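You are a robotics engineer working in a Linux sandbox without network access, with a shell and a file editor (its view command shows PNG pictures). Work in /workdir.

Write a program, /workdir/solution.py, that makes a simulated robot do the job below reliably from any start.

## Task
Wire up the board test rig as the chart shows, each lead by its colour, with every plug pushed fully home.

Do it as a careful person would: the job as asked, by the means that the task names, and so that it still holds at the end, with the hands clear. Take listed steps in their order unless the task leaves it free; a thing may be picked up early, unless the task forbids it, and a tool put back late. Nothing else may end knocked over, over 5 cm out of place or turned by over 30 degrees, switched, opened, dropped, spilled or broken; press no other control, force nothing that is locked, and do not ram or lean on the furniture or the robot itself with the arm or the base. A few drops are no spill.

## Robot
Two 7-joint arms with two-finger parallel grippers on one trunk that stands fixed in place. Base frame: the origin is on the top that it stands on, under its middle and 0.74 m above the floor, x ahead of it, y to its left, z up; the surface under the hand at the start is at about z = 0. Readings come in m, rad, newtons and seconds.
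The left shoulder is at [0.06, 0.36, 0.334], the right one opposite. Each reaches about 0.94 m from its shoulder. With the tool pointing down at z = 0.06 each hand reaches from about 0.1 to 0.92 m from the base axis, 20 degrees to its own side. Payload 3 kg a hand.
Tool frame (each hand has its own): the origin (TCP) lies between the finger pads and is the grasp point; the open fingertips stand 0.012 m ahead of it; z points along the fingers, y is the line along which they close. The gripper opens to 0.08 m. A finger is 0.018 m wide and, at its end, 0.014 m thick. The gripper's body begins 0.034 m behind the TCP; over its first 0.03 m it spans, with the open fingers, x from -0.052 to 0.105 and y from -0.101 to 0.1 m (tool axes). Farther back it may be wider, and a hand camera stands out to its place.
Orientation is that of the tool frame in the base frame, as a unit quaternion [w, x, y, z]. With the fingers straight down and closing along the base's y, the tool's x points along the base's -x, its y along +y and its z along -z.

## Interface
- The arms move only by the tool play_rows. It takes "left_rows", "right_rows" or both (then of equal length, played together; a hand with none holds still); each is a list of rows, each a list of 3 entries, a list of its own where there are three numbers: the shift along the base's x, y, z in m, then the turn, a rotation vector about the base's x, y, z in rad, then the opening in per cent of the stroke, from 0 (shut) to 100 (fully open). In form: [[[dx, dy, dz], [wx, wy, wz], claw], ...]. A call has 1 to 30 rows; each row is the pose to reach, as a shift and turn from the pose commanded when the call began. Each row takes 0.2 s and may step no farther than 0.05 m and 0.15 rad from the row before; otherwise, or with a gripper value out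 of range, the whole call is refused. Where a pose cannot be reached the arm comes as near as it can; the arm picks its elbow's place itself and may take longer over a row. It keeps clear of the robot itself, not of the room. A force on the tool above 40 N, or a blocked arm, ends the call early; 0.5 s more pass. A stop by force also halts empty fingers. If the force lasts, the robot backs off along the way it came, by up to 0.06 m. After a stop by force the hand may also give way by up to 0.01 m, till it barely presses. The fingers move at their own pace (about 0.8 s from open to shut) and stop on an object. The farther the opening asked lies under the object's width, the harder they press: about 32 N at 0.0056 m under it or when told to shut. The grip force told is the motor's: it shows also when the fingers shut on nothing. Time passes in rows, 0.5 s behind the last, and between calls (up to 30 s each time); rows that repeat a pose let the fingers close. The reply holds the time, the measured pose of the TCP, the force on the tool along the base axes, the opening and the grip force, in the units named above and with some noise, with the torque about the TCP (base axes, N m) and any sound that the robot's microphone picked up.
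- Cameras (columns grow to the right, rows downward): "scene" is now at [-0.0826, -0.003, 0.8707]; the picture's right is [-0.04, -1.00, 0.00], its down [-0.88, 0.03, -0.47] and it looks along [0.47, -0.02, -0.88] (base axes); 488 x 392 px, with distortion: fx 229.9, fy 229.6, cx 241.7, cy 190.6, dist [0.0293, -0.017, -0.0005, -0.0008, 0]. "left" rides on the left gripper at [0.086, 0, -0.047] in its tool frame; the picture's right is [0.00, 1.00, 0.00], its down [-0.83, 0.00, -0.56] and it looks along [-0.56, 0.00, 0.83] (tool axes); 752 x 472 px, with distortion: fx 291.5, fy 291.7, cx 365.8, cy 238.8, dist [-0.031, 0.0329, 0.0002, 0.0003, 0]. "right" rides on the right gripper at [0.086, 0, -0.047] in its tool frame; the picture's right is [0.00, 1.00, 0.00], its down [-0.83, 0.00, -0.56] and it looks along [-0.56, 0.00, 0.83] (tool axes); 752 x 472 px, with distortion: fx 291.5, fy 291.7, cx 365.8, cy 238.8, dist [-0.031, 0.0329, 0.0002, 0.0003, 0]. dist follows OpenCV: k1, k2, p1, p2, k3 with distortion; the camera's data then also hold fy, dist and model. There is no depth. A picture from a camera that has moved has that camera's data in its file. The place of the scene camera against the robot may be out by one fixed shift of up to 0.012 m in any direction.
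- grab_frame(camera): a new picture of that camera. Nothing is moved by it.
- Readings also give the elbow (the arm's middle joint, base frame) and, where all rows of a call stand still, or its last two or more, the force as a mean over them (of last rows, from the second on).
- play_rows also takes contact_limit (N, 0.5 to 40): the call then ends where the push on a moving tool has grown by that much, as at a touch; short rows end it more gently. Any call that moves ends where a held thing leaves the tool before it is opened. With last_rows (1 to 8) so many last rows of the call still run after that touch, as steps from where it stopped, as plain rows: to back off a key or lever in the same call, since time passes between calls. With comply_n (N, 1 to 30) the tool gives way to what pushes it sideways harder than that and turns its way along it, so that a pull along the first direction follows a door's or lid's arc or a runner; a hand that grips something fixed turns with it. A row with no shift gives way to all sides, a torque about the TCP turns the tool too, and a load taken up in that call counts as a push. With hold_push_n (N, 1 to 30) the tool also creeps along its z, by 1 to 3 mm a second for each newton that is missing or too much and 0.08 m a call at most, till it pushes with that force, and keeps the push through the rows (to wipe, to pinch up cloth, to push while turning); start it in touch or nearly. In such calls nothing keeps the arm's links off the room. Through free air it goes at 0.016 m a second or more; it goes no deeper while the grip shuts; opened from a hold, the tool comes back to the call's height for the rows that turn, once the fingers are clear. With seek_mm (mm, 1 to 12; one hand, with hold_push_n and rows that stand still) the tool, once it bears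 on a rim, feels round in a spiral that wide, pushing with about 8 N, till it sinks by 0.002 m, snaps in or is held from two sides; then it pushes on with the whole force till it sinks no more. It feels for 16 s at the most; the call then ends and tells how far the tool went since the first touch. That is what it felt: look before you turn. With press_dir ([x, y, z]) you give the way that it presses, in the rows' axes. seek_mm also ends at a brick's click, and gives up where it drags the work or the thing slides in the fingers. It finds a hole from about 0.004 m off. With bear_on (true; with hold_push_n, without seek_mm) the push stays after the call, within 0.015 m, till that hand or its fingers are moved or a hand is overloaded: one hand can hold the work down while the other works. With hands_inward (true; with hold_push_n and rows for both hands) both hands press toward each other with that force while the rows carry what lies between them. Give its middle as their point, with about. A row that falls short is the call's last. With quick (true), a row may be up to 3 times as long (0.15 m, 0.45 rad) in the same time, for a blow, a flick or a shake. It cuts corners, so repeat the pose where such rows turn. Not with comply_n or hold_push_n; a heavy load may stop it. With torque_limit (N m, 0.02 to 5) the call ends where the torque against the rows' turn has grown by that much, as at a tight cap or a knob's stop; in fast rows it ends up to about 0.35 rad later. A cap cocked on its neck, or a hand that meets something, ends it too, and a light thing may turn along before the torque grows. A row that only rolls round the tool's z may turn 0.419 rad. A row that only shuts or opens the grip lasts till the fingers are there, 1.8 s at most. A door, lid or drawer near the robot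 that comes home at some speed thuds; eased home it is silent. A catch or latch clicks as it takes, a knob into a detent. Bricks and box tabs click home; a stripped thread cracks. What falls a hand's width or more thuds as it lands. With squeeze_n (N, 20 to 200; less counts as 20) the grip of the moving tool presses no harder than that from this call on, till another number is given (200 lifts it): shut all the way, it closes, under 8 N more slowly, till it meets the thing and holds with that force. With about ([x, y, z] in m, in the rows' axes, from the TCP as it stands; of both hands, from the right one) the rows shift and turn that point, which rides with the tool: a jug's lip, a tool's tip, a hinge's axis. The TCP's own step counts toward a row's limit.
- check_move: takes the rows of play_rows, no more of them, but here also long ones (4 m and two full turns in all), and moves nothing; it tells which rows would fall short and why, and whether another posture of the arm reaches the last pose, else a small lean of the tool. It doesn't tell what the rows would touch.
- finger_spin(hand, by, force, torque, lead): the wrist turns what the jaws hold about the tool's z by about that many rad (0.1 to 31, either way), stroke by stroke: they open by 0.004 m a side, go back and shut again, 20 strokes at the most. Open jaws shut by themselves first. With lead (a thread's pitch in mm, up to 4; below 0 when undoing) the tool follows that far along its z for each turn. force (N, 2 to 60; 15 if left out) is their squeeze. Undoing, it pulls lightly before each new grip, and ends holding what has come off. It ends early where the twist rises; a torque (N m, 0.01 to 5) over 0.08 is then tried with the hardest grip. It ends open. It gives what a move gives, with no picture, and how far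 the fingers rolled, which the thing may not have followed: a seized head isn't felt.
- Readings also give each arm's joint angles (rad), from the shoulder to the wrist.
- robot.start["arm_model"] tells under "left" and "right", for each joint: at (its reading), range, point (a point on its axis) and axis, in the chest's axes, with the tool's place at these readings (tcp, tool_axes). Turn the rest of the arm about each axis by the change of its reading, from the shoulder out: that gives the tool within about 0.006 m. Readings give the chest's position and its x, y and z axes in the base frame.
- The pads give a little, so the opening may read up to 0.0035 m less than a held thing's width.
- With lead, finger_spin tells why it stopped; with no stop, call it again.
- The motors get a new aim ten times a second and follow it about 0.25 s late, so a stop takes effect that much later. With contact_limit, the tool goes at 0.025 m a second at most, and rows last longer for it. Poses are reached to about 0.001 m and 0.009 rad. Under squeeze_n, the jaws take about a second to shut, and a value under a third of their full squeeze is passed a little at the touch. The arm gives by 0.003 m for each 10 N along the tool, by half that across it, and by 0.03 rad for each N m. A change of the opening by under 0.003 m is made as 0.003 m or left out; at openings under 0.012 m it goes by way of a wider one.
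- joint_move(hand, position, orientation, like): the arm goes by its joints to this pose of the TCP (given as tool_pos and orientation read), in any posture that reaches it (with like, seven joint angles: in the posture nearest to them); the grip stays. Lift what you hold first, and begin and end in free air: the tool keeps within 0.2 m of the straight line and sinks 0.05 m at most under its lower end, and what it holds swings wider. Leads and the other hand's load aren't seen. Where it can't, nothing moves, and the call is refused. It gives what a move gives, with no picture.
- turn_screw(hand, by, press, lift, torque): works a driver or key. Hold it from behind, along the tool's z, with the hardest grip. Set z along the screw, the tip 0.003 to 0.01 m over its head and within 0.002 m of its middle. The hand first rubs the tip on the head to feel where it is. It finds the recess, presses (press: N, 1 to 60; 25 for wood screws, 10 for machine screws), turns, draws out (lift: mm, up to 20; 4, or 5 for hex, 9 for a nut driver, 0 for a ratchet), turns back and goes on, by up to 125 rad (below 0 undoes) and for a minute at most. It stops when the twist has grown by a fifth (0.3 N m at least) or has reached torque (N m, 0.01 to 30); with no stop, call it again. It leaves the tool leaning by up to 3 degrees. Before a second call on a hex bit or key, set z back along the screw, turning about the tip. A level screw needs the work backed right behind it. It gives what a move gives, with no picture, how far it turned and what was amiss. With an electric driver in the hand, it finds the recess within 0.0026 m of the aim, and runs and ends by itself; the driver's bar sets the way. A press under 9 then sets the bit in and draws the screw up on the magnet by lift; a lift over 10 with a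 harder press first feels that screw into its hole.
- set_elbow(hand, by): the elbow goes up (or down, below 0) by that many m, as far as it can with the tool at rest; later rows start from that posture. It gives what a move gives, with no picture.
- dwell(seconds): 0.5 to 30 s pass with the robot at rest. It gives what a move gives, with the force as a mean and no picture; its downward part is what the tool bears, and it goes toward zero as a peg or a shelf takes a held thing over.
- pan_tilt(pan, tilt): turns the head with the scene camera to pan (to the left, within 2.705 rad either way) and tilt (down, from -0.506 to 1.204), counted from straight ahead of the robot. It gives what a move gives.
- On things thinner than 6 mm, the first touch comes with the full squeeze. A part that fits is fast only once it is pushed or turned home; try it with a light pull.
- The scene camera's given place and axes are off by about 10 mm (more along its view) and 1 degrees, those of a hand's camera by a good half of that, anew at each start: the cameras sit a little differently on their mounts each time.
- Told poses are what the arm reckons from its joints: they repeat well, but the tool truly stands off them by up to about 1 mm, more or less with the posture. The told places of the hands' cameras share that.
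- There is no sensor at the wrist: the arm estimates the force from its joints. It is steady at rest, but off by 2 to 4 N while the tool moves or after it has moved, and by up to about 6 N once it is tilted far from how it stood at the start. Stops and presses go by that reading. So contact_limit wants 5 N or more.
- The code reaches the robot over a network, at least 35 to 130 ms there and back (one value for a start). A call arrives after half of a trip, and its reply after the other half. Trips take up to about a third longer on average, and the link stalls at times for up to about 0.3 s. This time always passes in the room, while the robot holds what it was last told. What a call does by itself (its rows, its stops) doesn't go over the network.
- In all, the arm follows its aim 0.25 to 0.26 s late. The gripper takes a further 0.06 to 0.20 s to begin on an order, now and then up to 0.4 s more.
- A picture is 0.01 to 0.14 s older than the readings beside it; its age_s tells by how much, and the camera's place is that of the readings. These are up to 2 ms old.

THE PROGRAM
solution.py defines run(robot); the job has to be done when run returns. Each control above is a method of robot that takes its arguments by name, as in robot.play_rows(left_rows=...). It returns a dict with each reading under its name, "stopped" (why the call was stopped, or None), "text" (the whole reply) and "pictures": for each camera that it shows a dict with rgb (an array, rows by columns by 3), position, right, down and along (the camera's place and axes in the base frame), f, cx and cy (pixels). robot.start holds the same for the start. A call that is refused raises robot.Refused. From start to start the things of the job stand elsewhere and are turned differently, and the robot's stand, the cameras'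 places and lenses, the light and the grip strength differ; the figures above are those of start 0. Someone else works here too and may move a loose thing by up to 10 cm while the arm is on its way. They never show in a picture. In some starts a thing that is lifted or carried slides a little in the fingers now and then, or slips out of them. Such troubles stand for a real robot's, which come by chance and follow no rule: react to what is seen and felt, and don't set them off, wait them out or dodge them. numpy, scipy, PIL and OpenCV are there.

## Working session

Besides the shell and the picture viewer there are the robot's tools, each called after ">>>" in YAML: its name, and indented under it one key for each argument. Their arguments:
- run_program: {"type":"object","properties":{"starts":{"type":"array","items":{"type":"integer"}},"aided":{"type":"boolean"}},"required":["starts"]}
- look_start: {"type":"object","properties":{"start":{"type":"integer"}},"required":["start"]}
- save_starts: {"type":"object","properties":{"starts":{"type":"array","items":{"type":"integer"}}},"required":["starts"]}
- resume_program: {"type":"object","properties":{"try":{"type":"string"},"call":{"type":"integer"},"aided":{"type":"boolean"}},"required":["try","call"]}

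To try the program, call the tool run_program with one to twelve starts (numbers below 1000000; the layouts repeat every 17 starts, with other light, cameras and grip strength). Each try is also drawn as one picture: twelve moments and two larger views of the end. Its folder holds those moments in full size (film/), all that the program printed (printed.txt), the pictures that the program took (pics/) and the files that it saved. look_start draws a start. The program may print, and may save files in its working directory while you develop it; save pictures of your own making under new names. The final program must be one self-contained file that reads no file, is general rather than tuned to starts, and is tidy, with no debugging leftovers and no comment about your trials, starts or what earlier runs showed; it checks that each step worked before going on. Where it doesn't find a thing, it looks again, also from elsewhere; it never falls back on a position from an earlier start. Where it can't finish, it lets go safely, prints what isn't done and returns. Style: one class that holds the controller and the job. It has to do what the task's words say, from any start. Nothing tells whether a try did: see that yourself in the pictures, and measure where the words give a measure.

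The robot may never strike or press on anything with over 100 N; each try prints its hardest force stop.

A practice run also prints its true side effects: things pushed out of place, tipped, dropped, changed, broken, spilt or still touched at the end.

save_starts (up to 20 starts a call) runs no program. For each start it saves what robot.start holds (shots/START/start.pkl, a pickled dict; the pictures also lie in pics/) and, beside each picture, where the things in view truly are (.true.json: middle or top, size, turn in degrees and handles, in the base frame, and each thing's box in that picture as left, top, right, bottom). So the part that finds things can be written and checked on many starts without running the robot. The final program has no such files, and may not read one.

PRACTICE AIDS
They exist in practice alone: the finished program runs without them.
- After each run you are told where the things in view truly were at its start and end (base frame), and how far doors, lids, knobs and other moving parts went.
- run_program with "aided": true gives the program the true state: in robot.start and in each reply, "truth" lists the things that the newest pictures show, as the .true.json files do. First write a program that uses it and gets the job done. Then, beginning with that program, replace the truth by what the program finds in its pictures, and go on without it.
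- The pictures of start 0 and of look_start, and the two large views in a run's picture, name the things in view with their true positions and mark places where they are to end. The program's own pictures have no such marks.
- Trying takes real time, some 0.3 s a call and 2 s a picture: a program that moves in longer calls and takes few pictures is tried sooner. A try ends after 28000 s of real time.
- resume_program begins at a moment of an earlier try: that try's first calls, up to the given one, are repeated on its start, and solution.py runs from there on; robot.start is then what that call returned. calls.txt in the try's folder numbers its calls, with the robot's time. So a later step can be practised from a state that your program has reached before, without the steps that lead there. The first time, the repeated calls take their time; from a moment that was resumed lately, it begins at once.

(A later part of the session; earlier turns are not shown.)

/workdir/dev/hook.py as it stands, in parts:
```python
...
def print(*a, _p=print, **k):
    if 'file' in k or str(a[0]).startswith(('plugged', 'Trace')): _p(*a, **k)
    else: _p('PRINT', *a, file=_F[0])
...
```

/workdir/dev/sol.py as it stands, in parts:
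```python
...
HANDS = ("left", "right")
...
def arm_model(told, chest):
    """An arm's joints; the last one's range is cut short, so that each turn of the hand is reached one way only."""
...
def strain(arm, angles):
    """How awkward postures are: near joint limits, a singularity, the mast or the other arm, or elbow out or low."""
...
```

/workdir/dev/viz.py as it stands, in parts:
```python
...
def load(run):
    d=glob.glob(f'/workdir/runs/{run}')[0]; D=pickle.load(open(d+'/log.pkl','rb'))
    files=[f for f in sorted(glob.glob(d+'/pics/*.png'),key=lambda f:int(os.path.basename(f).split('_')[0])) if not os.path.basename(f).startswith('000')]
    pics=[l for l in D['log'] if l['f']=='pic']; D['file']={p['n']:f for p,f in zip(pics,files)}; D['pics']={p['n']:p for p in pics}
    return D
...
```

```bash
cd /workdir/dev; cat > t101.py <<'E'
from viz import *
np.set_printoptions(precision=1)
S=pickle.load(open('/workdir/shots/14/start.pkl','rb'))
arms={h:arm_model(S['arm_model'][h],np.array(S['chest position'])) for h in HANDS}
tot=0
for d in sorted(glob.glob('/workdir/runs/029*')+glob.glob('/workdir/runs/030*')+glob.glob('/workdir/runs/035*')):
    D=pickle.load(open(d+'/log.pkl','rb'))
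    calls=[l for l in D['log'] if l['f']=='call']
    last=-99
    for l in calls:
        h=l['hand']; q=np.array(l['state'][h+'_joint angles']); p=np.array(l['state'][h+'_tool_pos'])
        if p[2]<0.07:
            tot+=1
            if abs(q[4])>1.9 and l['n']-last>12:
                print(d[-11:],l['n'],h,p*1000,q,strain(arms[h],q[None])); last=l['n']
print(tot)
E
python3 t101.py
```

```text
029_start26 82 left [433.4 338.3  61.7] [ 1.8  1.  -1.2  2.8  2.1  0.8 -1.3] [0.5]
029_start26 139 right [ 370.4 -213.5   15. ] [ 1.9  0.8 -1.   2.7  1.9  0.5 -0.8] [0.1]
029_start26 277 left [419.4 279.2  61.2] [ 1.9  0.9 -1.2  2.8  2.   0.7 -1.3] [0.3]
029_start26 292 left [427.7 282.1  51.2] [ 1.9  1.  -1.2  2.7  2.   0.6 -1. ] [0.1]
029_start26 305 left [411.8 227.   34.7] [ 2.   0.9 -1.1  2.7  2.4  0.7 -1.5] [0.9]
029_start26 319 left [428.1 410.2  52.4] [ 1.5  0.9 -1.2  2.8  2.3  0.7 -1.7] [1.]
029_start26 460 left [379.3 476.8  65.5] [ 1.4  0.8 -1.2  2.9  2.4  0.6 -1.6] [3.3]
029_start26 475 left [426.9 338.7  51.8] [ 1.7  0.9 -1.2  2.8  2.3  0.7 -1.4] [1.1]
029_start26 489 left [411.7 465.   33.9] [ 1.4  1.1 -1.2  2.7  2.   0.8 -1.1] [0.1]
029_start26 523 right [ 375.  -261.8   61.5] [ 1.9  0.7 -1.   2.7  2.3  0.2 -0.8] [0.8]
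029_start27 223 left [405.6 259.3  64.8] [ 1.9  0.8 -1.1  2.7  2.3  0.4 -1.3] [0.8]
029_start27 238 left [427.8 239.7  53. ] [ 2.   1.  -1.1  2.7  2.2  0.5 -1.1] [0.3]
029_start27 251 left [409.5 296.7  62.1] [ 1.8  0.8 -1.2  2.8  2.   0.6 -1.2] [0.4]
029_start27 331 left [308.4  20.9  62.3] [ 2.1  0.5 -1.   2.6  2.2  0.4 -2. ] [0.1]
029_start27 348 left [426.4 310.4  52.9] [ 1.8  1.  -1.1  2.8  2.3  0.6 -1.3] [0.9]
029_start27 504 right [ 386.3 -336.4   60.6] [ 1.9  0.9 -1.3  2.9  2.   0.7 -1.3] [1.]
029_start27 539 right [ 397.6 -281.    29.1] [ 1.9  1.  -1.1  2.7  2.   0.6 -0.6] [0.2]
029_start28 159 left [377.4 156.4  61.6] [ 1.9  0.7 -0.8  2.5  2.3 -0.1 -0.8] [0.5]
029_start28 174 left [425.3 311.2  52.5] [ 1.8  1.  -1.1  2.8  2.4  0.6 -1.4] [1.5]
029_start28 187 left [389.5 209.5  60.9] [ 2.1  0.9 -1.2  2.8  2.3  0.7 -1.4] [2.3]
029_start28 201 left [426.4 183.1  52.8] [ 1.9  0.9 -1.   2.6  2.1  0.3 -0.9] [0.2]
029_start28 447 left [368.2 419.8  61.4] [ 1.6  0.8 -1.2  2.9  2.4  0.5 -1.3] [8.8]
029_start28 463 left [425.6 239.3  52. ] [ 2.   1.  -1.1  2.7  2.3  0.5 -1.1] [0.5]
029_start28 478 left [391.4 352.8  61.3] [ 1.7  0.8 -1.   2.7  2.3  0.1 -0.7] [0.7]
029_start28 515 right [ 365.7 -272.    61.8] [ 2.   0.7 -1.1  2.8  2.2  0.2 -0.9] [1.1]
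029_start28 529 right [ 428.4 -148.8   52.1] [ 1.7  0.7 -0.8  2.5  2.1  0.1 -1. ] [0.7]
029_start28 543 right [ 358.4 -308.3   62.1] [ 1.7  0.6 -0.8  2.7  2.2 -0.  -0.5] [1.]
029_start28 559 right [427.7 -17.4  53.1] [ 1.4  0.7 -0.3  2.1  2.1 -0.3 -1.1] [1.3]
029_start30 84 right [ 435.7 -137.2   61.4] [ 2.   0.9 -1.1  2.5  2.2  0.4 -1. ] [1.]
029_start30 102 right [434.6 -90.1  52.8] [ 2.   0.9 -0.9  2.4  1.9  0.2 -0.6] [1.1]
029_start30 242 left [359.5 140.2  61.8] [ 2.1  0.7 -0.9  2.6  2.3  0.1 -0.8] [0.4]
029_start30 257 left [427.6 309.7  53.3] [ 1.8  1.  -1.1  2.8  2.4  0.6 -1.4] [1.3]
029_start30 459 left [369.4 414.8  60.5] [ 1.7  1.  -1.3  2.9  2.   0.9 -1.3] [1.6]
029_start30 491 left [348.5 269.7  64.6] [ 2.   0.7 -0.9  2.8  2.2  0.  -0.5] [1.]
029_start30 511 left [427.1 238.4  53.4] [ 2.   1.  -1.1  2.7  2.4  0.5 -1.2] [0.6]
029_start30 530 right [ 356.5 -286.8   61.2] [ 2.   0.8 -1.3  2.9  2.   0.8 -1.7] [2.]
029_start30 557 right [ 364.5 -225.1   65.6] [ 2.   0.7 -1.   2.7  2.2  0.1 -0.8] [0.7]
029_start32 326 right [ 428.2 -184.7   53.1] [ 1.8  0.7 -0.9  2.5  2.1  0.2 -1.1] [0.4]
029_start32 390 left [375.  260.3  62.2] [ 2.1  0.8 -1.1  2.8  2.4  0.4 -1.2] [2.4]
029_start32 405 left [429.1 311.4  51.8] [ 1.8  1.  -1.1  2.7  2.3  0.6 -1.3] [0.9]
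029_start32 498 left [371.4 413.2  62.2] [ 1.7  0.8 -1.2  2.9  2.4  0.5 -1.3] [7.3]
029_start32 514 left [429.  239.1  52.5] [ 2.   1.  -1.1  2.7  2.3  0.5 -1.1] [0.5]
029_start32 528 left [392.1 355.4  61.9] [ 1.6  0.7 -1.   2.7  2.3  0.1 -0.8] [0.7]
029_start32 566 right [ 378.1 -321.5   60.8] [ 1.9  0.9 -1.3  2.9  2.   0.8 -1.4] [1.3]
029_start32 597 right [ 391.9 -263.9   61.1] [ 1.8  0.7 -0.9  2.7  2.3  0.1 -0.8] [0.5]
029_start38 110 left [268.5 156.4  60.5] [ 1.7  0.4 -0.6  2.6  2.7 -0.1 -1.4] [2.5]
029_start38 124 left [378.  233.1  52.8] [ 1.1  0.4 -0.5  2.6  2.5 -0.  -1.7] [1.2]
029_start38 138 left [279.7 113.4  65. ] [ 2.3  0.6 -0.9  2.7  2.5  0.  -1.1] [1.]
029_start38 153 left [377.8 360.2  54.1] [ 1.7  0.7 -1.2  2.9  2.5  0.6 -1.7] [9.8]
029_start38 337 right [ 332.8 -232.    61.5] [ 1.8  0.5 -0.8  2.7  2.3 -0.1 -0.7] [1.2]
029_start38 573 left [323.7 490.1  61. ] [ 1.2  0.5 -1.2  2.9  2.   0.4 -1.5] [1.6]
029_start38 608 left [341.9 396.9  62.4] [ 1.8  0.8 -1.   2.9  2.3  0.3 -0.7] [3.9]
029_start38 624 left [377.1 288.3  52.8] [ 1.8  0.6 -1.1  2.8  2.6  0.3 -1.7] [3.2]
029_start38 642 right [ 332.3 -246.5   60.3] [ 1.8  0.4 -0.9  2.8  2.2  0.1 -1.1] [1.5]
029_start38 657 right [377.8 -98.3  52.8] [ 1.1  0.5 -0.2  2.3  2.4 -0.2 -1.4] [1.1]
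029_start54 135 left [345.5 129.3  61.8] [ 2.1  0.7 -0.9  2.6  2.3  0.1 -0.9] [0.4]
029_start54 151 left [426.9 310.3  52.3] [ 1.8  0.9 -1.1  2.7  2.4  0.6 -1.4] [1.1]
029_start54 231 right [ 437.3 -314.1   61.1] [ 1.8  1.  -1.3  2.8  2.1  0.8 -1.6] [0.4]
029_start54 255 right [ 404.8 -273.2   17.3] [ 1.7  0.8 -1.   2.7  1.9  0.5 -1. ] [0.1]
029_start54 314 right [ 324.  -144.8   61.4] [ 1.8  0.6 -0.6  2.5  2.4 -0.2 -0.8] [0.5]
029_start54 329 right [ 433.4 -257.6   52.2] [ 1.8  0.8 -1.1  2.7  2.3  0.4 -1.3] [0.3]
029_start54 492 left [372.1 413.   62.2] [ 1.7  0.8 -1.2  2.9  2.4  0.5 -1.4] [7.2]
029_start54 507 left [426.3 238.9  52.3] [ 2.   1.  -1.1  2.7  2.3  0.5 -1.1] [0.4]
029_start54 521 left [393.6 352.1  61.9] [ 1.7  0.8 -1.   2.7  2.3  0.2 -0.9] [0.9]
029_start54 557 right [ 379.9 -368.6   61.1] [ 1.7  0.7 -1.2  2.8  2.3  0.4 -1.3] [2.6]
029_start54 572 right [ 428.  -149.1   52.7] [ 1.7  0.7 -0.8  2.5  2.   0.1 -1. ] [0.7]
029_start65 148 right [ 315.1 -242.3   60.8] [ 1.4  0.3 -0.6  2.7  2.5 -0.1 -1.4] [2.3]
029_start65 162 right [ 383.8 -356.1   51.4] [ 1.2  0.4 -0.8  2.7  2.1  0.2 -1.7] [0.9]
029_start65 436 right [ 378.2 -286.2   49.6] [ 2.   0.9 -1.1  2.8  2.3  0.5 -1.2] [2.1]
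029_start65 459 right [ 329.9 -491.3   61.3] [ 1.3  0.6 -1.2  2.9  2.3  0.5 -1.7] [4.4]
029_start65 475 right [ 378.6 -249.1   52. ] [ 2.   0.7 -1.1  2.8  2.2  0.4 -1.1] [0.7]
029_start65 495 right [ 338.2 -432.7   60.9] [ 1.3  0.4 -1.1  2.9  2.1  0.3 -1.5] [1.6]
029_start65 615 right [317.   23.7  62.5] [ 2.2  0.7 -0.9  2.4  2.4  0.2 -1.5] [0.4]
030_start68 70 left [370.1 417.4  54.6] [ 1.6  0.9 -1.3  2.9  1.9  0.8 -1.4] [1.1]
030_start68 128 left [380.9 214.3  61.8] [ 1.9  0.7 -0.9  2.6  2.3 -0.  -0.8] [0.4]
030_start68 143 left [428.3 311.6  52.1] [ 1.8  1.  -1.1  2.8  2.4  0.6 -1.4] [1.3]
030_start68 240 right [ 407.3 -158.1   18.7] [ 1.9  0.9 -0.9  2.5  1.9  0.4 -0.7] [0.2]
030_start68 451 left [378.6 416.2  61.9] [ 1.6  0.8 -1.2  2.9  2.4  0.5 -1.5] [6.1]
030_start68 467 left [428.5 238.8  52.1] [ 2.   1.  -1.1  2.7  2.2  0.5 -1. ] [0.5]
030_start68 481 left [393.8 352.4  61.1] [ 1.6  0.7 -0.9  2.7  2.2  0.1 -0.8] [0.7]
030_start68 516 right [ 373.9 -362.2   61.6] [ 1.8  0.7 -1.2  2.9  2.3  0.5 -1.5] [3.7]
030_start68 532 right [ 427.2 -148.7   51.2] [ 2.   0.9 -1.   2.6  1.9  0.4 -0.6] [0.8]
030_start68 546 right [ 394.4 -298.7   61. ] [ 1.7  0.7 -0.9  2.7  2.3  0.1 -0.7] [0.5]
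030_start69 61 left [329.1 294.5  61.4] [ 1.8  0.5 -0.9  2.8  2.4  0.  -0.8] [2.]
030_start69 79 left [325.2 275.3  59.7] [ 1.9  0.4 -1.2  2.9  1.9  0.3 -1.7] [2.6]
030_start69 148 left [325.6  58.5  65.1] [ 2.2  0.7 -1.   2.5  2.3  0.1 -1.2] [0.4]
030_start69 165 left [427.6 309.9  51.5] [ 1.8  0.9 -1.1  2.7  2.4  0.6 -1.4] [1.1]
030_start69 488 left [374.8 415.5  62.4] [ 1.6  0.8 -1.2  2.9  2.4  0.5 -1.5] [7.7]
030_start69 504 left [426.7 238.6  51.9] [ 2.   1.  -1.1  2.7  2.3  0.5 -1.1] [0.4]
030_start69 518 left [401.1 353.2  62.8] [ 1.7  0.8 -1.1  2.7  2.3  0.3 -1. ] [0.9]
030_start69 554 right [ 345.7 -256.4   61.6] [ 2.1  0.7 -1.   2.8  2.3  0.2 -0.8] [1.4]
030_start69 571 right [ 427.3 -149.1   51.9] [ 2.   0.9 -1.   2.6  2.   0.4 -0.7] [0.7]
030_start69 585 right [ 340.5 -293.5   62. ] [ 1.7  0.6 -0.7  2.7  2.3 -0.1 -0.5] [1.1]
030_start69 601 right [427.8 -18.   51.6] [ 1.4  0.7 -0.4  2.1  2.2 -0.3 -1.1] [1.2]
030_start70 131 left [362.2  85.5  62.7] [ 2.1  0.7 -0.9  2.5  2.3  0.  -1. ] [0.4]
030_start70 148 left [427.9 260.7  53.4] [ 1.9  1.  -1.1  2.7  2.4  0.5 -1.2] [0.9]
030_start70 257 right [ 386.3 -256.5   61.4] [ 1.8  0.7 -0.9  2.7  2.3  0.  -0.8] [0.6]
030_start70 272 right [ 432.5 -307.3   51.4] [ 1.8  0.9 -1.1  2.7  2.4  0.6 -1.4] [0.8]
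030_start70 441 right [ 403.9 -370.    61.2] [ 1.7  1.1 -1.3  2.8  2.   1.  -1.5] [0.8]
030_start70 471 right [ 408.6 -324.7   27.9] [ 1.6  0.8 -1.1  2.7  2.   0.6 -1.2] [0.2]
030_start72 110 left [267.7 157.   61.3] [ 1.7  0.4 -0.6  2.6  2.7 -0.1 -1.4] [2.4]
030_start72 124 left [379.2 232.9  51. ] [ 1.2  0.4 -0.5  2.6  2.4 -0.  -1.7] [1.2]
030_start72 137 left [279.1 115.4  64.6] [ 2.2  0.6 -0.8  2.6  2.5 -0.1 -1. ] [0.7]
030_start72 152 left [379.1 361.5  51.9] [ 1.7  0.7 -1.2  2.9  2.5  0.6 -1.7] [8.5]
030_start72 165 left [380.5 361.1  48.1] [ 1.7  0.8 -1.2  2.9  2.5  0.6 -1.7] [8.5]
030_start72 527 left [325.7 483.2  61.3] [ 1.2  0.4 -1.2  2.9  2.   0.3 -1.6] [1.5]
030_start72 560 left [344.9 395.4  61.5] [ 1.8  0.8 -1.   2.9  2.3  0.3 -0.7] [4.]
030_start72 576 left [379.6 289.7  53.4] [ 1.7  0.6 -1.1  2.8  2.6  0.3 -1.8] [3.]
030_start72 593 right [ 332.9 -243.5   61.1] [ 1.5  0.3 -0.7  2.7  2.5 -0.  -1.5] [2.]
030_start72 611 right [377.5 -99.5  52.2] [ 1.   0.5 -0.1  2.3  2.5 -0.3 -1.6] [1.]
030_start73 313 left [381.  119.8  61.8] [ 2.1  0.8 -1.   2.6  2.3  0.3 -1.2] [0.8]
030_start73 329 left [427.3 312.   53.5] [ 1.8  0.9 -1.1  2.7  2.4  0.6 -1.4] [1.3]
030_start73 407 left [373.9 412.6  62.4] [ 1.6  0.8 -1.2  2.9  2.4  0.5 -1.4] [8.3]
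030_start73 422 left [428.4 239.5  52.7] [ 2.   1.  -1.1  2.7  2.3  0.5 -1.1] [0.6]
030_start73 436 left [393.2 353.9  61.6] [ 1.7  0.8 -1.   2.8  2.3  0.2 -0.9] [0.9]
030_start73 472 right [ 374.7 -306.1   61.2] [ 2.   0.9 -1.3  2.9  2.   0.8 -1.3] [1.3]
030_start73 513 right [ 354.2 -233.3   19.6] [ 2.   0.8 -1.   2.7  1.9  0.4 -0.3] [0.4]
030_start73 539 right [ 373.7 -299.8   55. ] [ 1.9  0.7 -1.2  2.8  2.   0.5 -1.1] [0.9]
030_start73 555 right [ 399.4 -277.8   60.6] [ 1.9  1.  -1.3  2.8  1.9  1.1 -2. ] [0.7]
030_start74 61 left [344.1 308.8  61.7] [ 1.9  0.6 -1.   2.8  2.3  0.2 -0.8] [1.8]
030_start74 106 right [ 417.4 -289.1   14.8] [ 1.7  0.9 -1.   2.7  1.9  0.6 -1.1] [0.]
030_start74 126 right [ 404.6 -247.9   17. ] [ 1.8  0.9 -1.   2.7  1.9  0.6 -1. ] [0.]
030_start74 175 left [345.4 139.6  61.1] [ 2.2  0.7 -0.9  2.6  2.3  0.1 -0.9] [0.5]
030_start74 191 left [428.  310.8  53.1] [ 1.8  0.9 -1.1  2.7  2.4  0.6 -1.4] [1.]
030_start74 329 right [ 407.5 -259.5   52.4] [ 1.8  0.7 -1.1  2.7  1.9  0.4 -1.1] [0.3]
030_start74 384 right [ 372.9 -160.5   16.1] [ 1.9  0.7 -0.8  2.6  1.9  0.3 -0.7] [0.4]
030_start74 435 right [ 372.  -169.8   21.3] [ 2.1  0.9 -1.   2.7  1.9  0.5 -0.6] [1.2]
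030_start74 610 left [369.3 415.7  62.1] [ 1.6  0.8 -1.2  2.9  2.4  0.5 -1.5] [10.5]
030_start74 626 left [427.1 238.7  52.4] [ 2.   1.  -1.1  2.7  2.2  0.5 -1.1] [0.3]
030_start74 640 left [386.5 358.6  61.3] [ 1.7  0.8 -1.   2.8  2.3  0.2 -0.8] [1.]
030_start74 677 right [ 375.8 -359.1   61.8] [ 1.8  0.7 -1.1  2.8  2.3  0.4 -1.2] [2.4]
030_start74 692 right [ 428.5 -149.    52.4] [ 1.7  0.7 -0.8  2.5  2.1  0.1 -1. ] [0.7]
030_start74 706 right [ 392.  -301.3   61.8] [ 1.6  0.7 -0.8  2.6  2.2 -0.1 -0.6] [0.5]
030_start74 723 right [427.9 -18.6  49.4] [ 1.5  0.7 -0.4  2.1  2.1 -0.3 -0.9] [1.2]
030_start75 139 right [ 368.1 -176.8   17.4] [ 2.   0.9 -1.   2.7  1.9  0.5 -0.7] [0.7]
030_start75 521 left [380.3 250.   61.9] [ 1.7  0.7 -0.8  2.6  2.3 -0.1 -0.6] [0.5]
030_start75 537 left [427.5 310.9  53.4] [ 1.8  0.9 -1.1  2.7  2.5  0.5 -1.5] [1.5]
030_start75 590 left [372.4 419.3  61.7] [ 1.6  0.8 -1.2  2.9  2.4  0.5 -1.4] [8.]
030_start75 606 left [427.1 239.1  51.7] [ 2.   1.  -1.1  2.7  2.3  0.5 -1.1] [0.5]
030_start75 620 left [389.  354.5  61.6] [ 1.7  0.8 -1.   2.7  2.3  0.2 -0.8] [0.9]
030_start75 663 right [ 378.6 -360.9   62. ] [ 1.7  0.7 -1.1  2.8  2.3  0.4 -1.2] [2.2]
030_start75 678 right [ 428.7 -149.3   53.1] [ 1.7  0.6 -0.8  2.5  2.1  0.1 -1. ] [0.8]
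030_start75 693 right [ 396.4 -298.5   18.7] [ 1.8  1.  -1.   2.7  2.   0.6 -0.5] [0.1]
030_start76 107 right [ 384.4 -271.5   33.8] [ 1.9  0.9 -1.1  2.8  1.9  0.5 -0.7] [0.4]
030_start76 131 right [ 377.9 -310.8   61.8] [ 1.9  0.8 -1.   2.8  2.3  0.2 -0.7] [1.]
030_start76 145 right [ 433.4 -357.2   53. ] [ 1.6  0.8 -1.2  2.7  2.4  0.6 -1.6] [1.]
030_start76 207 right [ 428.  -285.9   52.5] [ 1.7  0.7 -1.1  2.7  1.9  0.5 -1.1] [0.2]
030_start76 356 left [368.7 310.7  62.3] [ 2.   0.8 -1.1  2.8  2.3  0.3 -0.9] [1.8]
030_start76 370 left [428.9 139.4  53.2] [ 1.8  0.7 -0.9  2.5  2.1  0.1 -0.9] [0.5]
030_start76 430 right [ 370.  -463.7   15.3] [ 1.2  0.8 -1.1  2.8  2.   0.7 -1.7] [0.3]
030_start76 443 right [ 386.6 -472.3   18.3] [ 1.4  1.1 -1.1  2.8  2.1  0.9 -1.3] [0.5]
030_start76 494 right [ 380.8 -422.8   61.7] [ 1.5  0.8 -1.1  2.8  2.3  0.3 -1. ] [1.3]
030_start76 511 right [ 427.2 -117.9   51.5] [ 2.   0.9 -1.   2.5  1.9  0.3 -0.6] [1.1]
030_start80 107 left [423.5 280.9  60.8] [ 1.8  0.8 -1.2  2.7  1.9  0.5 -0.9] [0.2]
030_start80 122 left [427.  282.8  52.2] [ 1.8  0.8 -1.1  2.7  1.9  0.5 -1.1] [0.1]
030_start80 135 left [427.9 238.8  61.3] [ 1.9  0.8 -1.1  2.6  2.3  0.4 -1.3] [0.3]
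030_start80 150 left [427.5 410.7  54.1] [ 1.4  0.8 -1.2  2.8  2.3  0.7 -1.8] [1.1]
030_start80 231 left [374.9 502.9  61.7] [ 1.3  0.8 -1.2  2.8  2.3  0.7 -1.6] [2.7]
030_start80 245 left [427.8 338.3  54.3] [ 1.7  0.8 -1.1  2.7  2.3  0.5 -1.6] [0.9]
030_start80 259 left [394.2 445.6  60.7] [ 1.5  1.1 -1.3  2.8  1.9  0.9 -1.1] [0.7]
030_start80 561 right [ 376.6 -232.5   61.9] [ 2.   0.6 -1.1  2.7  2.2  0.3 -1.2] [0.7]
030_start82 151 right [ 314.  -241.8   61.3] [ 1.4  0.3 -0.6  2.7  2.5 -0.1 -1.4] [2.3]
030_start82 165 right [ 383.4 -357.2   52. ] [ 1.2  0.4 -0.8  2.7  2.1  0.2 -1.7] [0.9]
030_start82 449 right [ 378.  -285.    51.4] [ 2.   0.9 -1.2  2.8  2.   0.6 -1. ] [0.8]
030_start82 648 right [ 330.9 -492.    61.1] [ 1.2  0.6 -1.2  2.9  2.3  0.5 -1.8] [4.4]
030_start82 664 right [ 377.5 -248.8   52. ] [ 1.9  0.7 -1.1  2.8  2.2  0.4 -1.2] [0.7]
030_start82 677 right [ 339.2 -431.5   61.2] [ 1.4  0.4 -1.2  2.9  2.1  0.3 -1.4] [1.6]
030_start83 163 left [301.   94.8  64.9] [ 1.8  0.5 -0.5  2.5  2.4 -0.2 -1. ] [0.8]
030_start83 182 left [370.2  60.3  56.5] [ 1.5  0.5 -0.4  2.3  2.3 -0.2 -1.2] [0.9]
030_start83 370 left [374.1 233.1  61.9] [ 2.   0.6 -1.1  2.7  2.2  0.2 -1.1] [0.7]
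030_start83 385 left [426.7 183.5  50.3] [ 1.9  0.8 -1.   2.6  2.   0.3 -0.9] [0.2]
030_start83 399 left [375.4 282.4  62.1] [ 2.   0.8 -1.1  2.8  2.4  0.4 -1.2] [3.4]
030_start83 414 left [427.3 310.7  53.7] [ 1.9  1.  -1.2  2.8  2.3  0.7 -1.3] [0.9]
030_start83 576 left [369.8 420.8  62. ] [ 1.6  0.8 -1.2  2.9  2.4  0.5 -1.4] [8.3]
030_start83 592 left [427.5 239.5  52.3] [ 2.   1.  -1.1  2.7  2.3  0.5 -1.1] [0.7]
030_start83 606 left [390.4 356.1  61.3] [ 1.6  0.7 -0.9  2.7  2.3  0.1 -0.7] [0.7]
030_start83 643 right [ 377.1 -321.    60.5] [ 2.   1.  -1.3  2.9  2.   0.9 -1.4] [1.4]
030_start83 675 right [ 393.  -263.    62.3] [ 1.8  0.7 -0.9  2.6  2.3  0.  -0.7] [0.5]
030_start84 252 right [ 427.1 -384.    62.1] [ 1.7  1.1 -1.2  2.8  2.1  0.7 -1. ] [0.5]
030_start84 271 right [ 428.8 -345.3   61.8] [ 1.8  1.  -1.2  2.8  2.2  0.8 -1.4] [0.6]
030_start84 300 right [ 372.8 -246.4   60.9] [ 1.9  0.6 -1.   2.7  2.2  0.1 -0.9] [0.7]
030_start84 315 right [ 432.2 -190.3   53.3] [ 1.8  0.7 -1.   2.6  2.1  0.3 -1. ] [0.3]
030_start84 329 right [ 364.  -284.9   35.1] [ 1.9  0.9 -0.9  2.7  2.4  0.3 -0.7] [1.1]
030_start84 342 right [ 433.9 -357.4   52.9] [ 1.6  0.8 -1.2  2.7  2.3  0.6 -1.6] [0.8]
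030_start84 403 right [ 427.3 -285.4   53. ] [ 1.7  0.7 -1.1  2.7  1.9  0.5 -1.1] [0.2]
030_start84 491 left [372.1 313.4  61.8] [ 2.   0.8 -1.1  2.8  2.4  0.4 -1. ] [2.9]
030_start84 506 left [428.2 139.9  52.5] [ 1.9  0.8 -0.9  2.5  2.1  0.2 -0.9] [0.5]
030_start84 554 right [ 377.6 -461.7   60.5] [ 1.5  1.  -1.3  2.8  2.   0.8 -1.1] [0.9]
030_start84 585 right [ 398.1 -398.    60.9] [ 1.8  1.1 -1.2  2.8  2.   0.8 -0.8] [0.8]
35_start100 165 left [302.6  94.6  64.7] [ 1.8  0.5 -0.6  2.5  2.4 -0.2 -1. ] [0.8]
35_start100 184 left [380.7  60.3  57.5] [ 1.4  0.5 -0.4  2.3  2.4 -0.2 -1.3] [0.9]
35_start100 460 left [373.1 125.4  19.3] [ 1.5  0.6 -0.5  2.5  1.9  0.  -0.8] [1.3]
35_start100 512 left [373.3 232.1  61.7] [ 2.   0.6 -1.1  2.7  2.2  0.2 -1.1] [0.7]
35_start100 527 left [427.2 183.3  50.5] [ 1.9  0.8 -1.   2.6  2.   0.3 -0.9] [0.2]
35_start100 541 left [374.7 282.2  61.5] [ 2.   0.8 -1.1  2.8  2.4  0.4 -1.2] [3.4]
35_start100 556 left [427.9 311.7  52.3] [ 1.8  1.  -1.1  2.7  2.3  0.6 -1.3] [1.]
35_start100 576 left [370.1 419.1  61.8] [ 1.6  0.8 -1.2  2.9  2.4  0.5 -1.3] [6.4]
35_start100 592 left [428.1 240.   53.8] [ 2.   1.  -1.1  2.7  2.2  0.5 -1.1] [0.4]
35_start100 606 left [392.  355.7  62. ] [ 1.6  0.8 -0.9  2.7  2.3  0.1 -0.7] [0.7]
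35_start100 642 right [ 377.5 -321.3   60.4] [ 1.9  0.9 -1.3  2.9  2.   0.7 -1.4] [1.2]
35_start100 669 right [ 393.4 -263.1   61.9] [ 1.8  0.7 -0.9  2.7  2.3  0.1 -0.7] [0.5]
35_start101 252 right [ 426.8 -385.1   60.9] [ 1.7  1.1 -1.2  2.8  2.1  0.7 -1. ] [0.5]
35_start101 271 right [ 428.1 -345.7   61.6] [ 1.8  1.  -1.2  2.8  2.2  0.8 -1.3] [0.6]
35_start101 300 right [ 373.3 -245.3   60.5] [ 1.9  0.6 -1.   2.7  2.2  0.1 -0.9] [0.7]
35_start101 315 right [ 432.2 -190.    53.2] [ 1.9  0.9 -1.1  2.6  2.   0.4 -0.9] [0.1]
35_start101 329 right [ 366.  -286.1   34.8] [ 1.9  0.9 -0.9  2.7  2.3  0.2 -0.7] [0.9]
35_start101 342 right [ 434.8 -357.7   53.8] [ 1.6  0.8 -1.1  2.7  2.3  0.6 -1.6] [0.9]
35_start101 387 right [374.  -57.7  61.7] [ 2.1  0.7 -1.1  2.6  2.   0.6 -1.6] [0.]
35_start101 403 right [ 426.7 -285.7   53.3] [ 1.8  0.8 -1.1  2.7  2.1  0.5 -1.2] [0.1]
35_start101 581 left [374.  314.7  61.8] [ 2.   0.8 -1.1  2.8  2.4  0.4 -1.1] [2.8]
35_start101 596 left [428.9 138.   52.6] [ 1.9  0.8 -0.9  2.5  2.2  0.2 -1. ] [0.4]
35_start101 643 right [ 377.2 -461.1   61. ] [ 1.6  1.1 -1.3  2.9  2.   0.8 -1. ] [1.]
35_start101 662 right [ 427.7 -249.6   52.3] [ 1.9  1.  -1.2  2.7  1.9  0.7 -0.9] [0.1]
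35_start101 675 right [ 392.1 -402.4   61.4] [ 1.6  0.8 -1.1  2.8  2.3  0.3 -1. ] [1.]
35_start101 693 right [ 426.1 -119.    53.7] [ 2.   0.9 -1.   2.5  2.   0.3 -0.7] [0.9]
035_start86 125 left [330.8 294.6  60.9] [ 2.   0.7 -1.   2.9  2.1  0.2 -0.4] [1.6]
035_start86 143 left [326.1 275.3  60.3] [ 1.9  0.4 -1.2  2.9  1.9  0.3 -1.6] [2.6]
035_start86 213 left [324.4  57.7  64.9] [ 2.2  0.7 -0.9  2.5  2.3  0.1 -1.2] [0.4]
035_start86 230 left [427.4 311.   51.8] [ 1.8  0.9 -1.1  2.7  2.4  0.6 -1.4] [1.1]
035_start86 370 left [361.1  95.4  18.6] [ 2.1  0.9 -1.   2.6  1.9  0.6 -1.3] [1.3]
035_start86 452 left [379.4 416.4  61.8] [ 1.6  0.8 -1.2  2.9  2.4  0.5 -1.5] [6.2]
035_start86 468 left [427.8 239.4  51.9] [ 1.9  0.9 -1.1  2.7  2.3  0.5 -1.1] [0.2]
035_start86 483 left [402.9 353.2  62.2] [ 1.7  0.8 -1.   2.7  2.3  0.3 -1. ] [0.7]
035_start86 519 right [ 344.5 -256.3   61.2] [ 2.1  0.7 -1.   2.8  2.2  0.2 -0.8] [1.4]
035_start86 534 right [ 425.4 -149.2   52.2] [ 2.   0.9 -1.   2.6  2.   0.4 -0.7] [0.6]
035_start86 549 right [ 337.  -293.1   62. ] [ 1.7  0.6 -0.8  2.7  2.5 -0.1 -0.8] [1.1]
035_start86 565 right [427.1 -18.7  54. ] [ 1.4  0.7 -0.4  2.1  2.2 -0.3 -1.1] [1.1]
035_start88 135 left [345.3 129.9  61.3] [ 2.1  0.7 -0.9  2.6  2.3  0.1 -0.9] [0.4]
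035_start88 151 left [428.3 310.6  53.2] [ 1.8  0.9 -1.1  2.7  2.4  0.6 -1.4] [1.]
035_start88 231 right [ 435.7 -314.1   61.1] [ 1.8  1.  -1.3  2.8  2.1  0.8 -1.5] [0.4]
035_start88 252 right [ 422.4 -274.2   15.5] [ 1.8  1.  -1.1  2.7  1.9  0.7 -0.9] [0.]
035_start88 471 left [373.2 412.7  61.5] [ 1.6  0.8 -1.2  2.9  2.4  0.5 -1.3] [6.6]
035_start88 487 left [428.7 238.8  52.1] [ 2.   1.  -1.1  2.7  2.2  0.5 -1.1] [0.4]
035_start88 501 left [393.4 353.9  61.9] [ 1.6  0.8 -0.9  2.7  2.3  0.1 -0.7] [0.6]
035_start88 537 right [ 379.3 -366.4   61.5] [ 1.7  0.7 -1.2  2.8  2.3  0.4 -1.3] [2.5]
035_start88 552 right [ 428.  -149.    53.5] [ 1.7  0.7 -0.8  2.5  2.1  0.1 -1. ] [0.7]
035_start88 566 right [ 395.6 -297.5   61.4] [ 1.8  0.8 -1.   2.7  2.3  0.2 -0.9] [0.7]
035_start91 61 left [344.3 308.8  61.3] [ 1.9  0.6 -1.   2.8  2.3  0.2 -0.8] [1.8]
035_start91 107 right [ 419.1 -288.2   15.3] [ 1.8  1.  -1.1  2.7  1.9  0.8 -1. ] [0.]
035_start91 125 right [ 417.7 -247.1   15.1] [ 1.8  0.9 -1.   2.6  1.9  0.6 -1. ] [0.]
035_start91 176 left [346.2 139.4  61.7] [ 2.2  0.7 -0.9  2.6  2.3  0.1 -0.9] [0.5]
035_start91 192 left [429.3 310.2  51.4] [ 1.8  0.9 -1.1  2.7  2.4  0.6 -1.4] [1.]
035_start91 459 right [337.6  56.2  15. ] [ 2.   0.8 -0.9  2.3  1.9  0.6 -1.9] [0.]
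035_start91 631 left [373.  413.3  61.2] [ 1.6  0.8 -1.2  2.9  2.4  0.5 -1.5] [8.8]
035_start91 647 left [428.7 238.7  51.4] [ 2.   1.  -1.1  2.7  2.2  0.5 -1.1] [0.5]
035_start91 661 left [393.2 354.6  62. ] [ 1.6  0.7 -0.9  2.7  2.3  0.1 -0.7] [0.6]
035_start91 698 right [ 375.7 -358.4   61.3] [ 1.8  0.7 -1.1  2.8  2.3  0.4 -1.2] [2.3]
035_start91 713 right [ 428.6 -148.7   53.1] [ 1.7  0.6 -0.8  2.5  2.1  0.1 -1.1] [0.7]
035_start91 727 right [ 388.  -301.    61.5] [ 1.8  0.8 -0.9  2.7  2.3  0.  -0.6] [0.6]
035_start91 743 right [428.3 -17.8  53.2] [ 1.5  0.7 -0.5  2.1  2.1 -0.2 -0.9] [1.3]
035_start92 139 right [ 366.6 -175.2   17.3] [ 2.1  0.9 -1.   2.7  1.9  0.5 -0.7] [1.7]
035_start92 304 left [370.1 250.   62.1] [ 2.1  0.8 -1.1  2.8  2.3  0.3 -1. ] [1.3]
035_start92 319 left [429.3 310.6  52.5] [ 1.8  0.9 -1.1  2.7  2.3  0.6 -1.3] [0.8]
035_start92 608 right [ 372.4 -185.1   18.1] [ 2.   0.9 -1.   2.7  2.   0.5 -0.7] [1.]
035_start92 944 left [374.2 412.9  62.4] [ 1.6  0.8 -1.2  2.9  2.4  0.5 -1.4] [6.7]
035_start92 959 left [428.7 239.7  53.2] [ 2.   1.  -1.1  2.7  2.3  0.5 -1.1] [0.3]
035_start92 973 left [391.6 353.7  61.5] [ 1.7  0.8 -1.   2.7  2.3  0.2 -0.8] [0.9]
035_start92 1010 right [ 375.6 -360.1   61.4] [ 1.7  0.7 -1.1  2.8  2.3  0.4 -1.3] [2.6]
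035_start92 1026 right [ 426.7 -147.9   52.8] [ 2.   0.9 -1.   2.6  1.9  0.4 -0.7] [0.9]
035_start92 1040 right [ 394.2 -296.    61.4] [ 1.8  0.8 -1.   2.7  2.3  0.2 -0.8] [0.7]
035_start93 109 right [ 385.1 -271.5   33.9] [ 1.9  0.9 -1.1  2.8  1.9  0.5 -0.7] [0.3]
035_start93 133 right [ 377.  -309.9   62.2] [ 1.9  0.8 -1.   2.8  2.3  0.2 -0.7] [1.]
035_start93 147 right [ 432.7 -357.1   53.3] [ 1.6  0.8 -1.2  2.7  2.4  0.6 -1.6] [1.2]
035_start93 209 right [ 427.5 -285.5   52.4] [ 1.7  0.7 -1.1  2.7  1.9  0.5 -1.1] [0.2]
035_start93 357 left [370.1 311.7  61.5] [ 2.   0.8 -1.1  2.8  2.3  0.3 -0.9] [2.]
035_start93 371 left [428.4 139.9  54.5] [ 1.8  0.7 -0.9  2.5  2.2  0.1 -1. ] [0.5]
035_start93 425 right [ 405.  -454.9   17.2] [ 1.2  1.  -1.1  2.7  1.9  0.9 -2. ] [0.1]
035_start93 439 right [ 385.6 -473.4   34.4] [ 1.4  1.1 -1.2  2.8  2.1  0.9 -1.3] [0.5]
035_start93 489 right [ 382.1 -422.9   61.6] [ 1.5  0.8 -1.1  2.8  2.3  0.3 -1. ] [1.2]
035_start93 506 right [ 426.6 -118.3   51.6] [ 2.   0.9 -1.   2.5  1.9  0.3 -0.7] [0.5]
035_start94 80 left [435.2 339.1  61.4] [ 1.8  1.  -1.2  2.8  2.1  0.8 -1.2] [0.4]
035_start94 284 left [421.  278.5  60.5] [ 1.9  1.  -1.3  2.8  1.9  0.8 -1.2] [0.3]
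035_start94 299 left [428.2 282.7  51.8] [ 1.9  1.  -1.2  2.7  1.9  0.7 -1. ] [0.1]
035_start94 312 left [414.4 228.7  62.1] [ 1.9  0.7 -1.1  2.7  2.3  0.4 -1.5] [0.5]
035_start94 329 left [428.1 411.5  52.8] [ 1.5  0.9 -1.2  2.8  2.3  0.7 -1.7] [1.]
035_start94 639 left [410.  464.7  64.8] [ 1.5  1.  -1.2  2.8  2.3  0.7 -1.4] [1.2]
035_start94 654 left [429.  339.   53.5] [ 1.7  0.9 -1.2  2.8  2.3  0.6 -1.4] [1.1]
035_start94 668 left [389.7 483.2  61.4] [ 1.4  1.  -1.2  2.8  2.2  0.7 -1.1] [1.]
035_start96 161 left [378.8 156.3  61.7] [ 1.9  0.7 -0.8  2.5  2.3 -0.1 -0.8] [0.5]
035_start96 176 left [429.1 311.1  51.6] [ 1.8  0.9 -1.1  2.7  2.4  0.6 -1.4] [1.2]
035_start96 189 left [392.1 210.3  61.3] [ 2.1  0.9 -1.2  2.8  2.2  0.7 -1.4] [1.4]
035_start96 203 left [426.3 183.6  52.2] [ 1.9  0.8 -1.   2.6  2.   0.4 -0.8] [0.2]
035_start96 432 left [376.2 414.5  61.8] [ 1.6  0.7 -1.2  2.9  2.4  0.5 -1.6] [7.5]
035_start96 447 left [429.5 239.1  51.3] [ 1.9  0.9 -1.1  2.7  2.3  0.5 -1.1] [0.2]
035_start96 461 left [394.7 353.1  62.1] [ 1.6  0.7 -1.   2.7  2.3  0.1 -0.8] [0.6]
035_start96 497 right [ 364.1 -271.9   61. ] [ 2.   0.8 -1.1  2.8  2.3  0.3 -0.9] [1.3]
035_start96 512 right [ 427.3 -148.1   52.6] [ 1.9  0.8 -1.   2.5  2.   0.3 -0.8] [0.3]
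035_start96 526 right [ 357.9 -308.4   61.9] [ 1.7  0.6 -0.8  2.7  2.3 -0.1 -0.5] [1.]
035_start96 542 right [427.7 -17.   52.9] [ 1.4  0.7 -0.3  2.1  2.2 -0.3 -1.1] [1.3]
035_start97 104 left [423.2 281.5  61.3] [ 1.8  0.8 -1.2  2.7  2.   0.5 -1.1] [0.2]
035_start97 119 left [427.4 282.6  50.8] [ 1.8  0.8 -1.1  2.7  2.   0.5 -1.1] [0.1]
035_start97 133 left [428.3 239.1  35.1] [ 1.8  0.9 -1.   2.6  2.4  0.4 -1.3] [0.3]
035_start97 146 left [427.6 410.7  53.1] [ 1.4  0.8 -1.2  2.8  2.4  0.7 -1.8] [1.2]
035_start97 229 left [368.8 501.5  61.5] [ 1.3  0.8 -1.2  2.9  2.3  0.7 -1.8] [3.1]
035_start97 244 left [427.1 338.7  52.4] [ 1.7  0.9 -1.2  2.8  2.4  0.6 -1.4] [1.2]
035_start97 257 left [387.6 442.9  61.4] [ 1.6  1.  -1.2  2.8  2.2  0.6 -1. ] [1.3]
035_start97 528 right [ 372.7 -232.1   61.7] [ 2.   0.7 -1.1  2.8  2.2  0.3 -1.2] [0.8]
035_start98 86 right [ 436.2 -138.    61.6] [ 2.   0.9 -1.1  2.5  2.1  0.4 -1. ] [0.6]
035_start98 102 right [433.4 -89.9  53.6] [ 1.8  0.7 -0.8  2.4  2.   0.  -0.8] [1.]
035_start98 206 left [359.9 140.3  61.7] [ 2.1  0.7 -0.9  2.6  2.3  0.  -0.8] [0.4]
035_start98 221 left [427.6 311.4  53.4] [ 1.8  0.9 -1.1  2.7  2.5  0.5 -1.5] [1.2]
035_start98 472 left [374.6 421.8  61.4] [ 1.5  0.6 -1.3  2.9  2.4  0.6 -1.9] [8.3]
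035_start98 488 left [426.7 238.5  52.8] [ 2.   1.  -1.1  2.7  2.3  0.5 -1.1] [0.3]
035_start98 502 left [398.8 353.1  62.3] [ 1.7  0.8 -1.   2.7  2.3  0.1 -0.7] [0.6]
035_start98 535 right [ 355.9 -287.2   61.1] [ 2.   0.7 -1.3  2.9  2.   0.7 -1.7] [1.7]
035_start98 566 right [ 367.5 -223.5   64.4] [ 2.   0.7 -1.   2.7  2.2  0.1 -0.8] [0.7]
035_start99 147 right [ 315.3 -241.7   61.6] [ 1.4  0.3 -0.6  2.7  2.5 -0.1 -1.4] [2.3]
035_start99 161 right [ 383.  -356.2   51.4] [ 1.2  0.4 -0.9  2.8  2.1  0.2 -1.6] [0.9]
035_start99 313 right [316.1 132.7  35.2] [ 2.   0.8 -0.7  2.2  1.9  0.4 -1.7] [0.1]
035_start99 447 left [331.6 240.7  61. ] [ 2.   0.7 -0.9  2.8  2.3  0.  -0.6] [1.1]
035_start99 462 left [375.9 210.2  53. ] [ 2.1  0.9 -1.1  2.7  2.4  0.4 -1. ] [3.7]
035_start99 486 right [ 254.5 -137.    61.2] [ 2.7  1.3 -1.3  3.   2.   1.4 -2. ] [7.4]
035_start99 563 right [ 302.4 -216.1   64.3] [ 2.9 -0.2 -2.3  2.7  2.7 -0.  -3.2] [194.3]
035_start99 580 right [ 302.6 -218.1   64. ] [ 2.8 -0.2 -2.3  2.7  2.6 -0.  -3.2] [123.1]
035_start99 810 right [ 297.4 -117.8   62.4] [ 1.5  0.3 -0.4  2.6  2.5 -0.1 -1.8] [1.5]
035_start99 830 right [ 378.  -284.8   51.5] [ 1.4  0.4 -0.8  2.7  2.2  0.1 -1.5] [1.]
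035_start99 844 right [ 330.5 -493.6   35. ] [ 1.1  0.7 -1.1  2.9  2.4  0.6 -1.8] [4.7]
035_start99 858 right [ 377.6 -248.8   51.6] [ 1.9  0.7 -1.1  2.8  2.2  0.4 -1.2] [0.7]
035_start99 872 right [ 340.8 -434.7   33.9] [ 1.3  0.6 -1.   2.8  2.2  0.4 -1.4] [1.2]
7390
```

```bash
cd /workdir/dev; cat > t101.py <<'E'
from viz import *
Q=[]
for d in sorted(glob.glob('/workdir/runs/029*')+glob.glob('/workdir/runs/030*')+glob.glob('/workdir/runs/035*')):
    D=pickle.load(open(d+'/log.pkl','rb'))
    for l in D['log']:
        if l['f']=='call':
            h=l['hand']; Q.append(np.r_[l['state'][h+'_joint angles'],l['state'][h+'_tool_pos']])
Q=np.array(Q); print(len(Q),np.histogram(Q[:,4],np.arange(-3,3.1,.5))[0]); k=Q[:,4]<-1.4
print(np.histogram(Q[k,9],[0,.07,.14,.2,.3,.45,.6,.9])[0])
E
python3 t101.py
```

```text
19510 [   0    0    4    3   43  941 3471 5652 4198 2559 2336  303]
[4 0 0 0 0 0 0]
```

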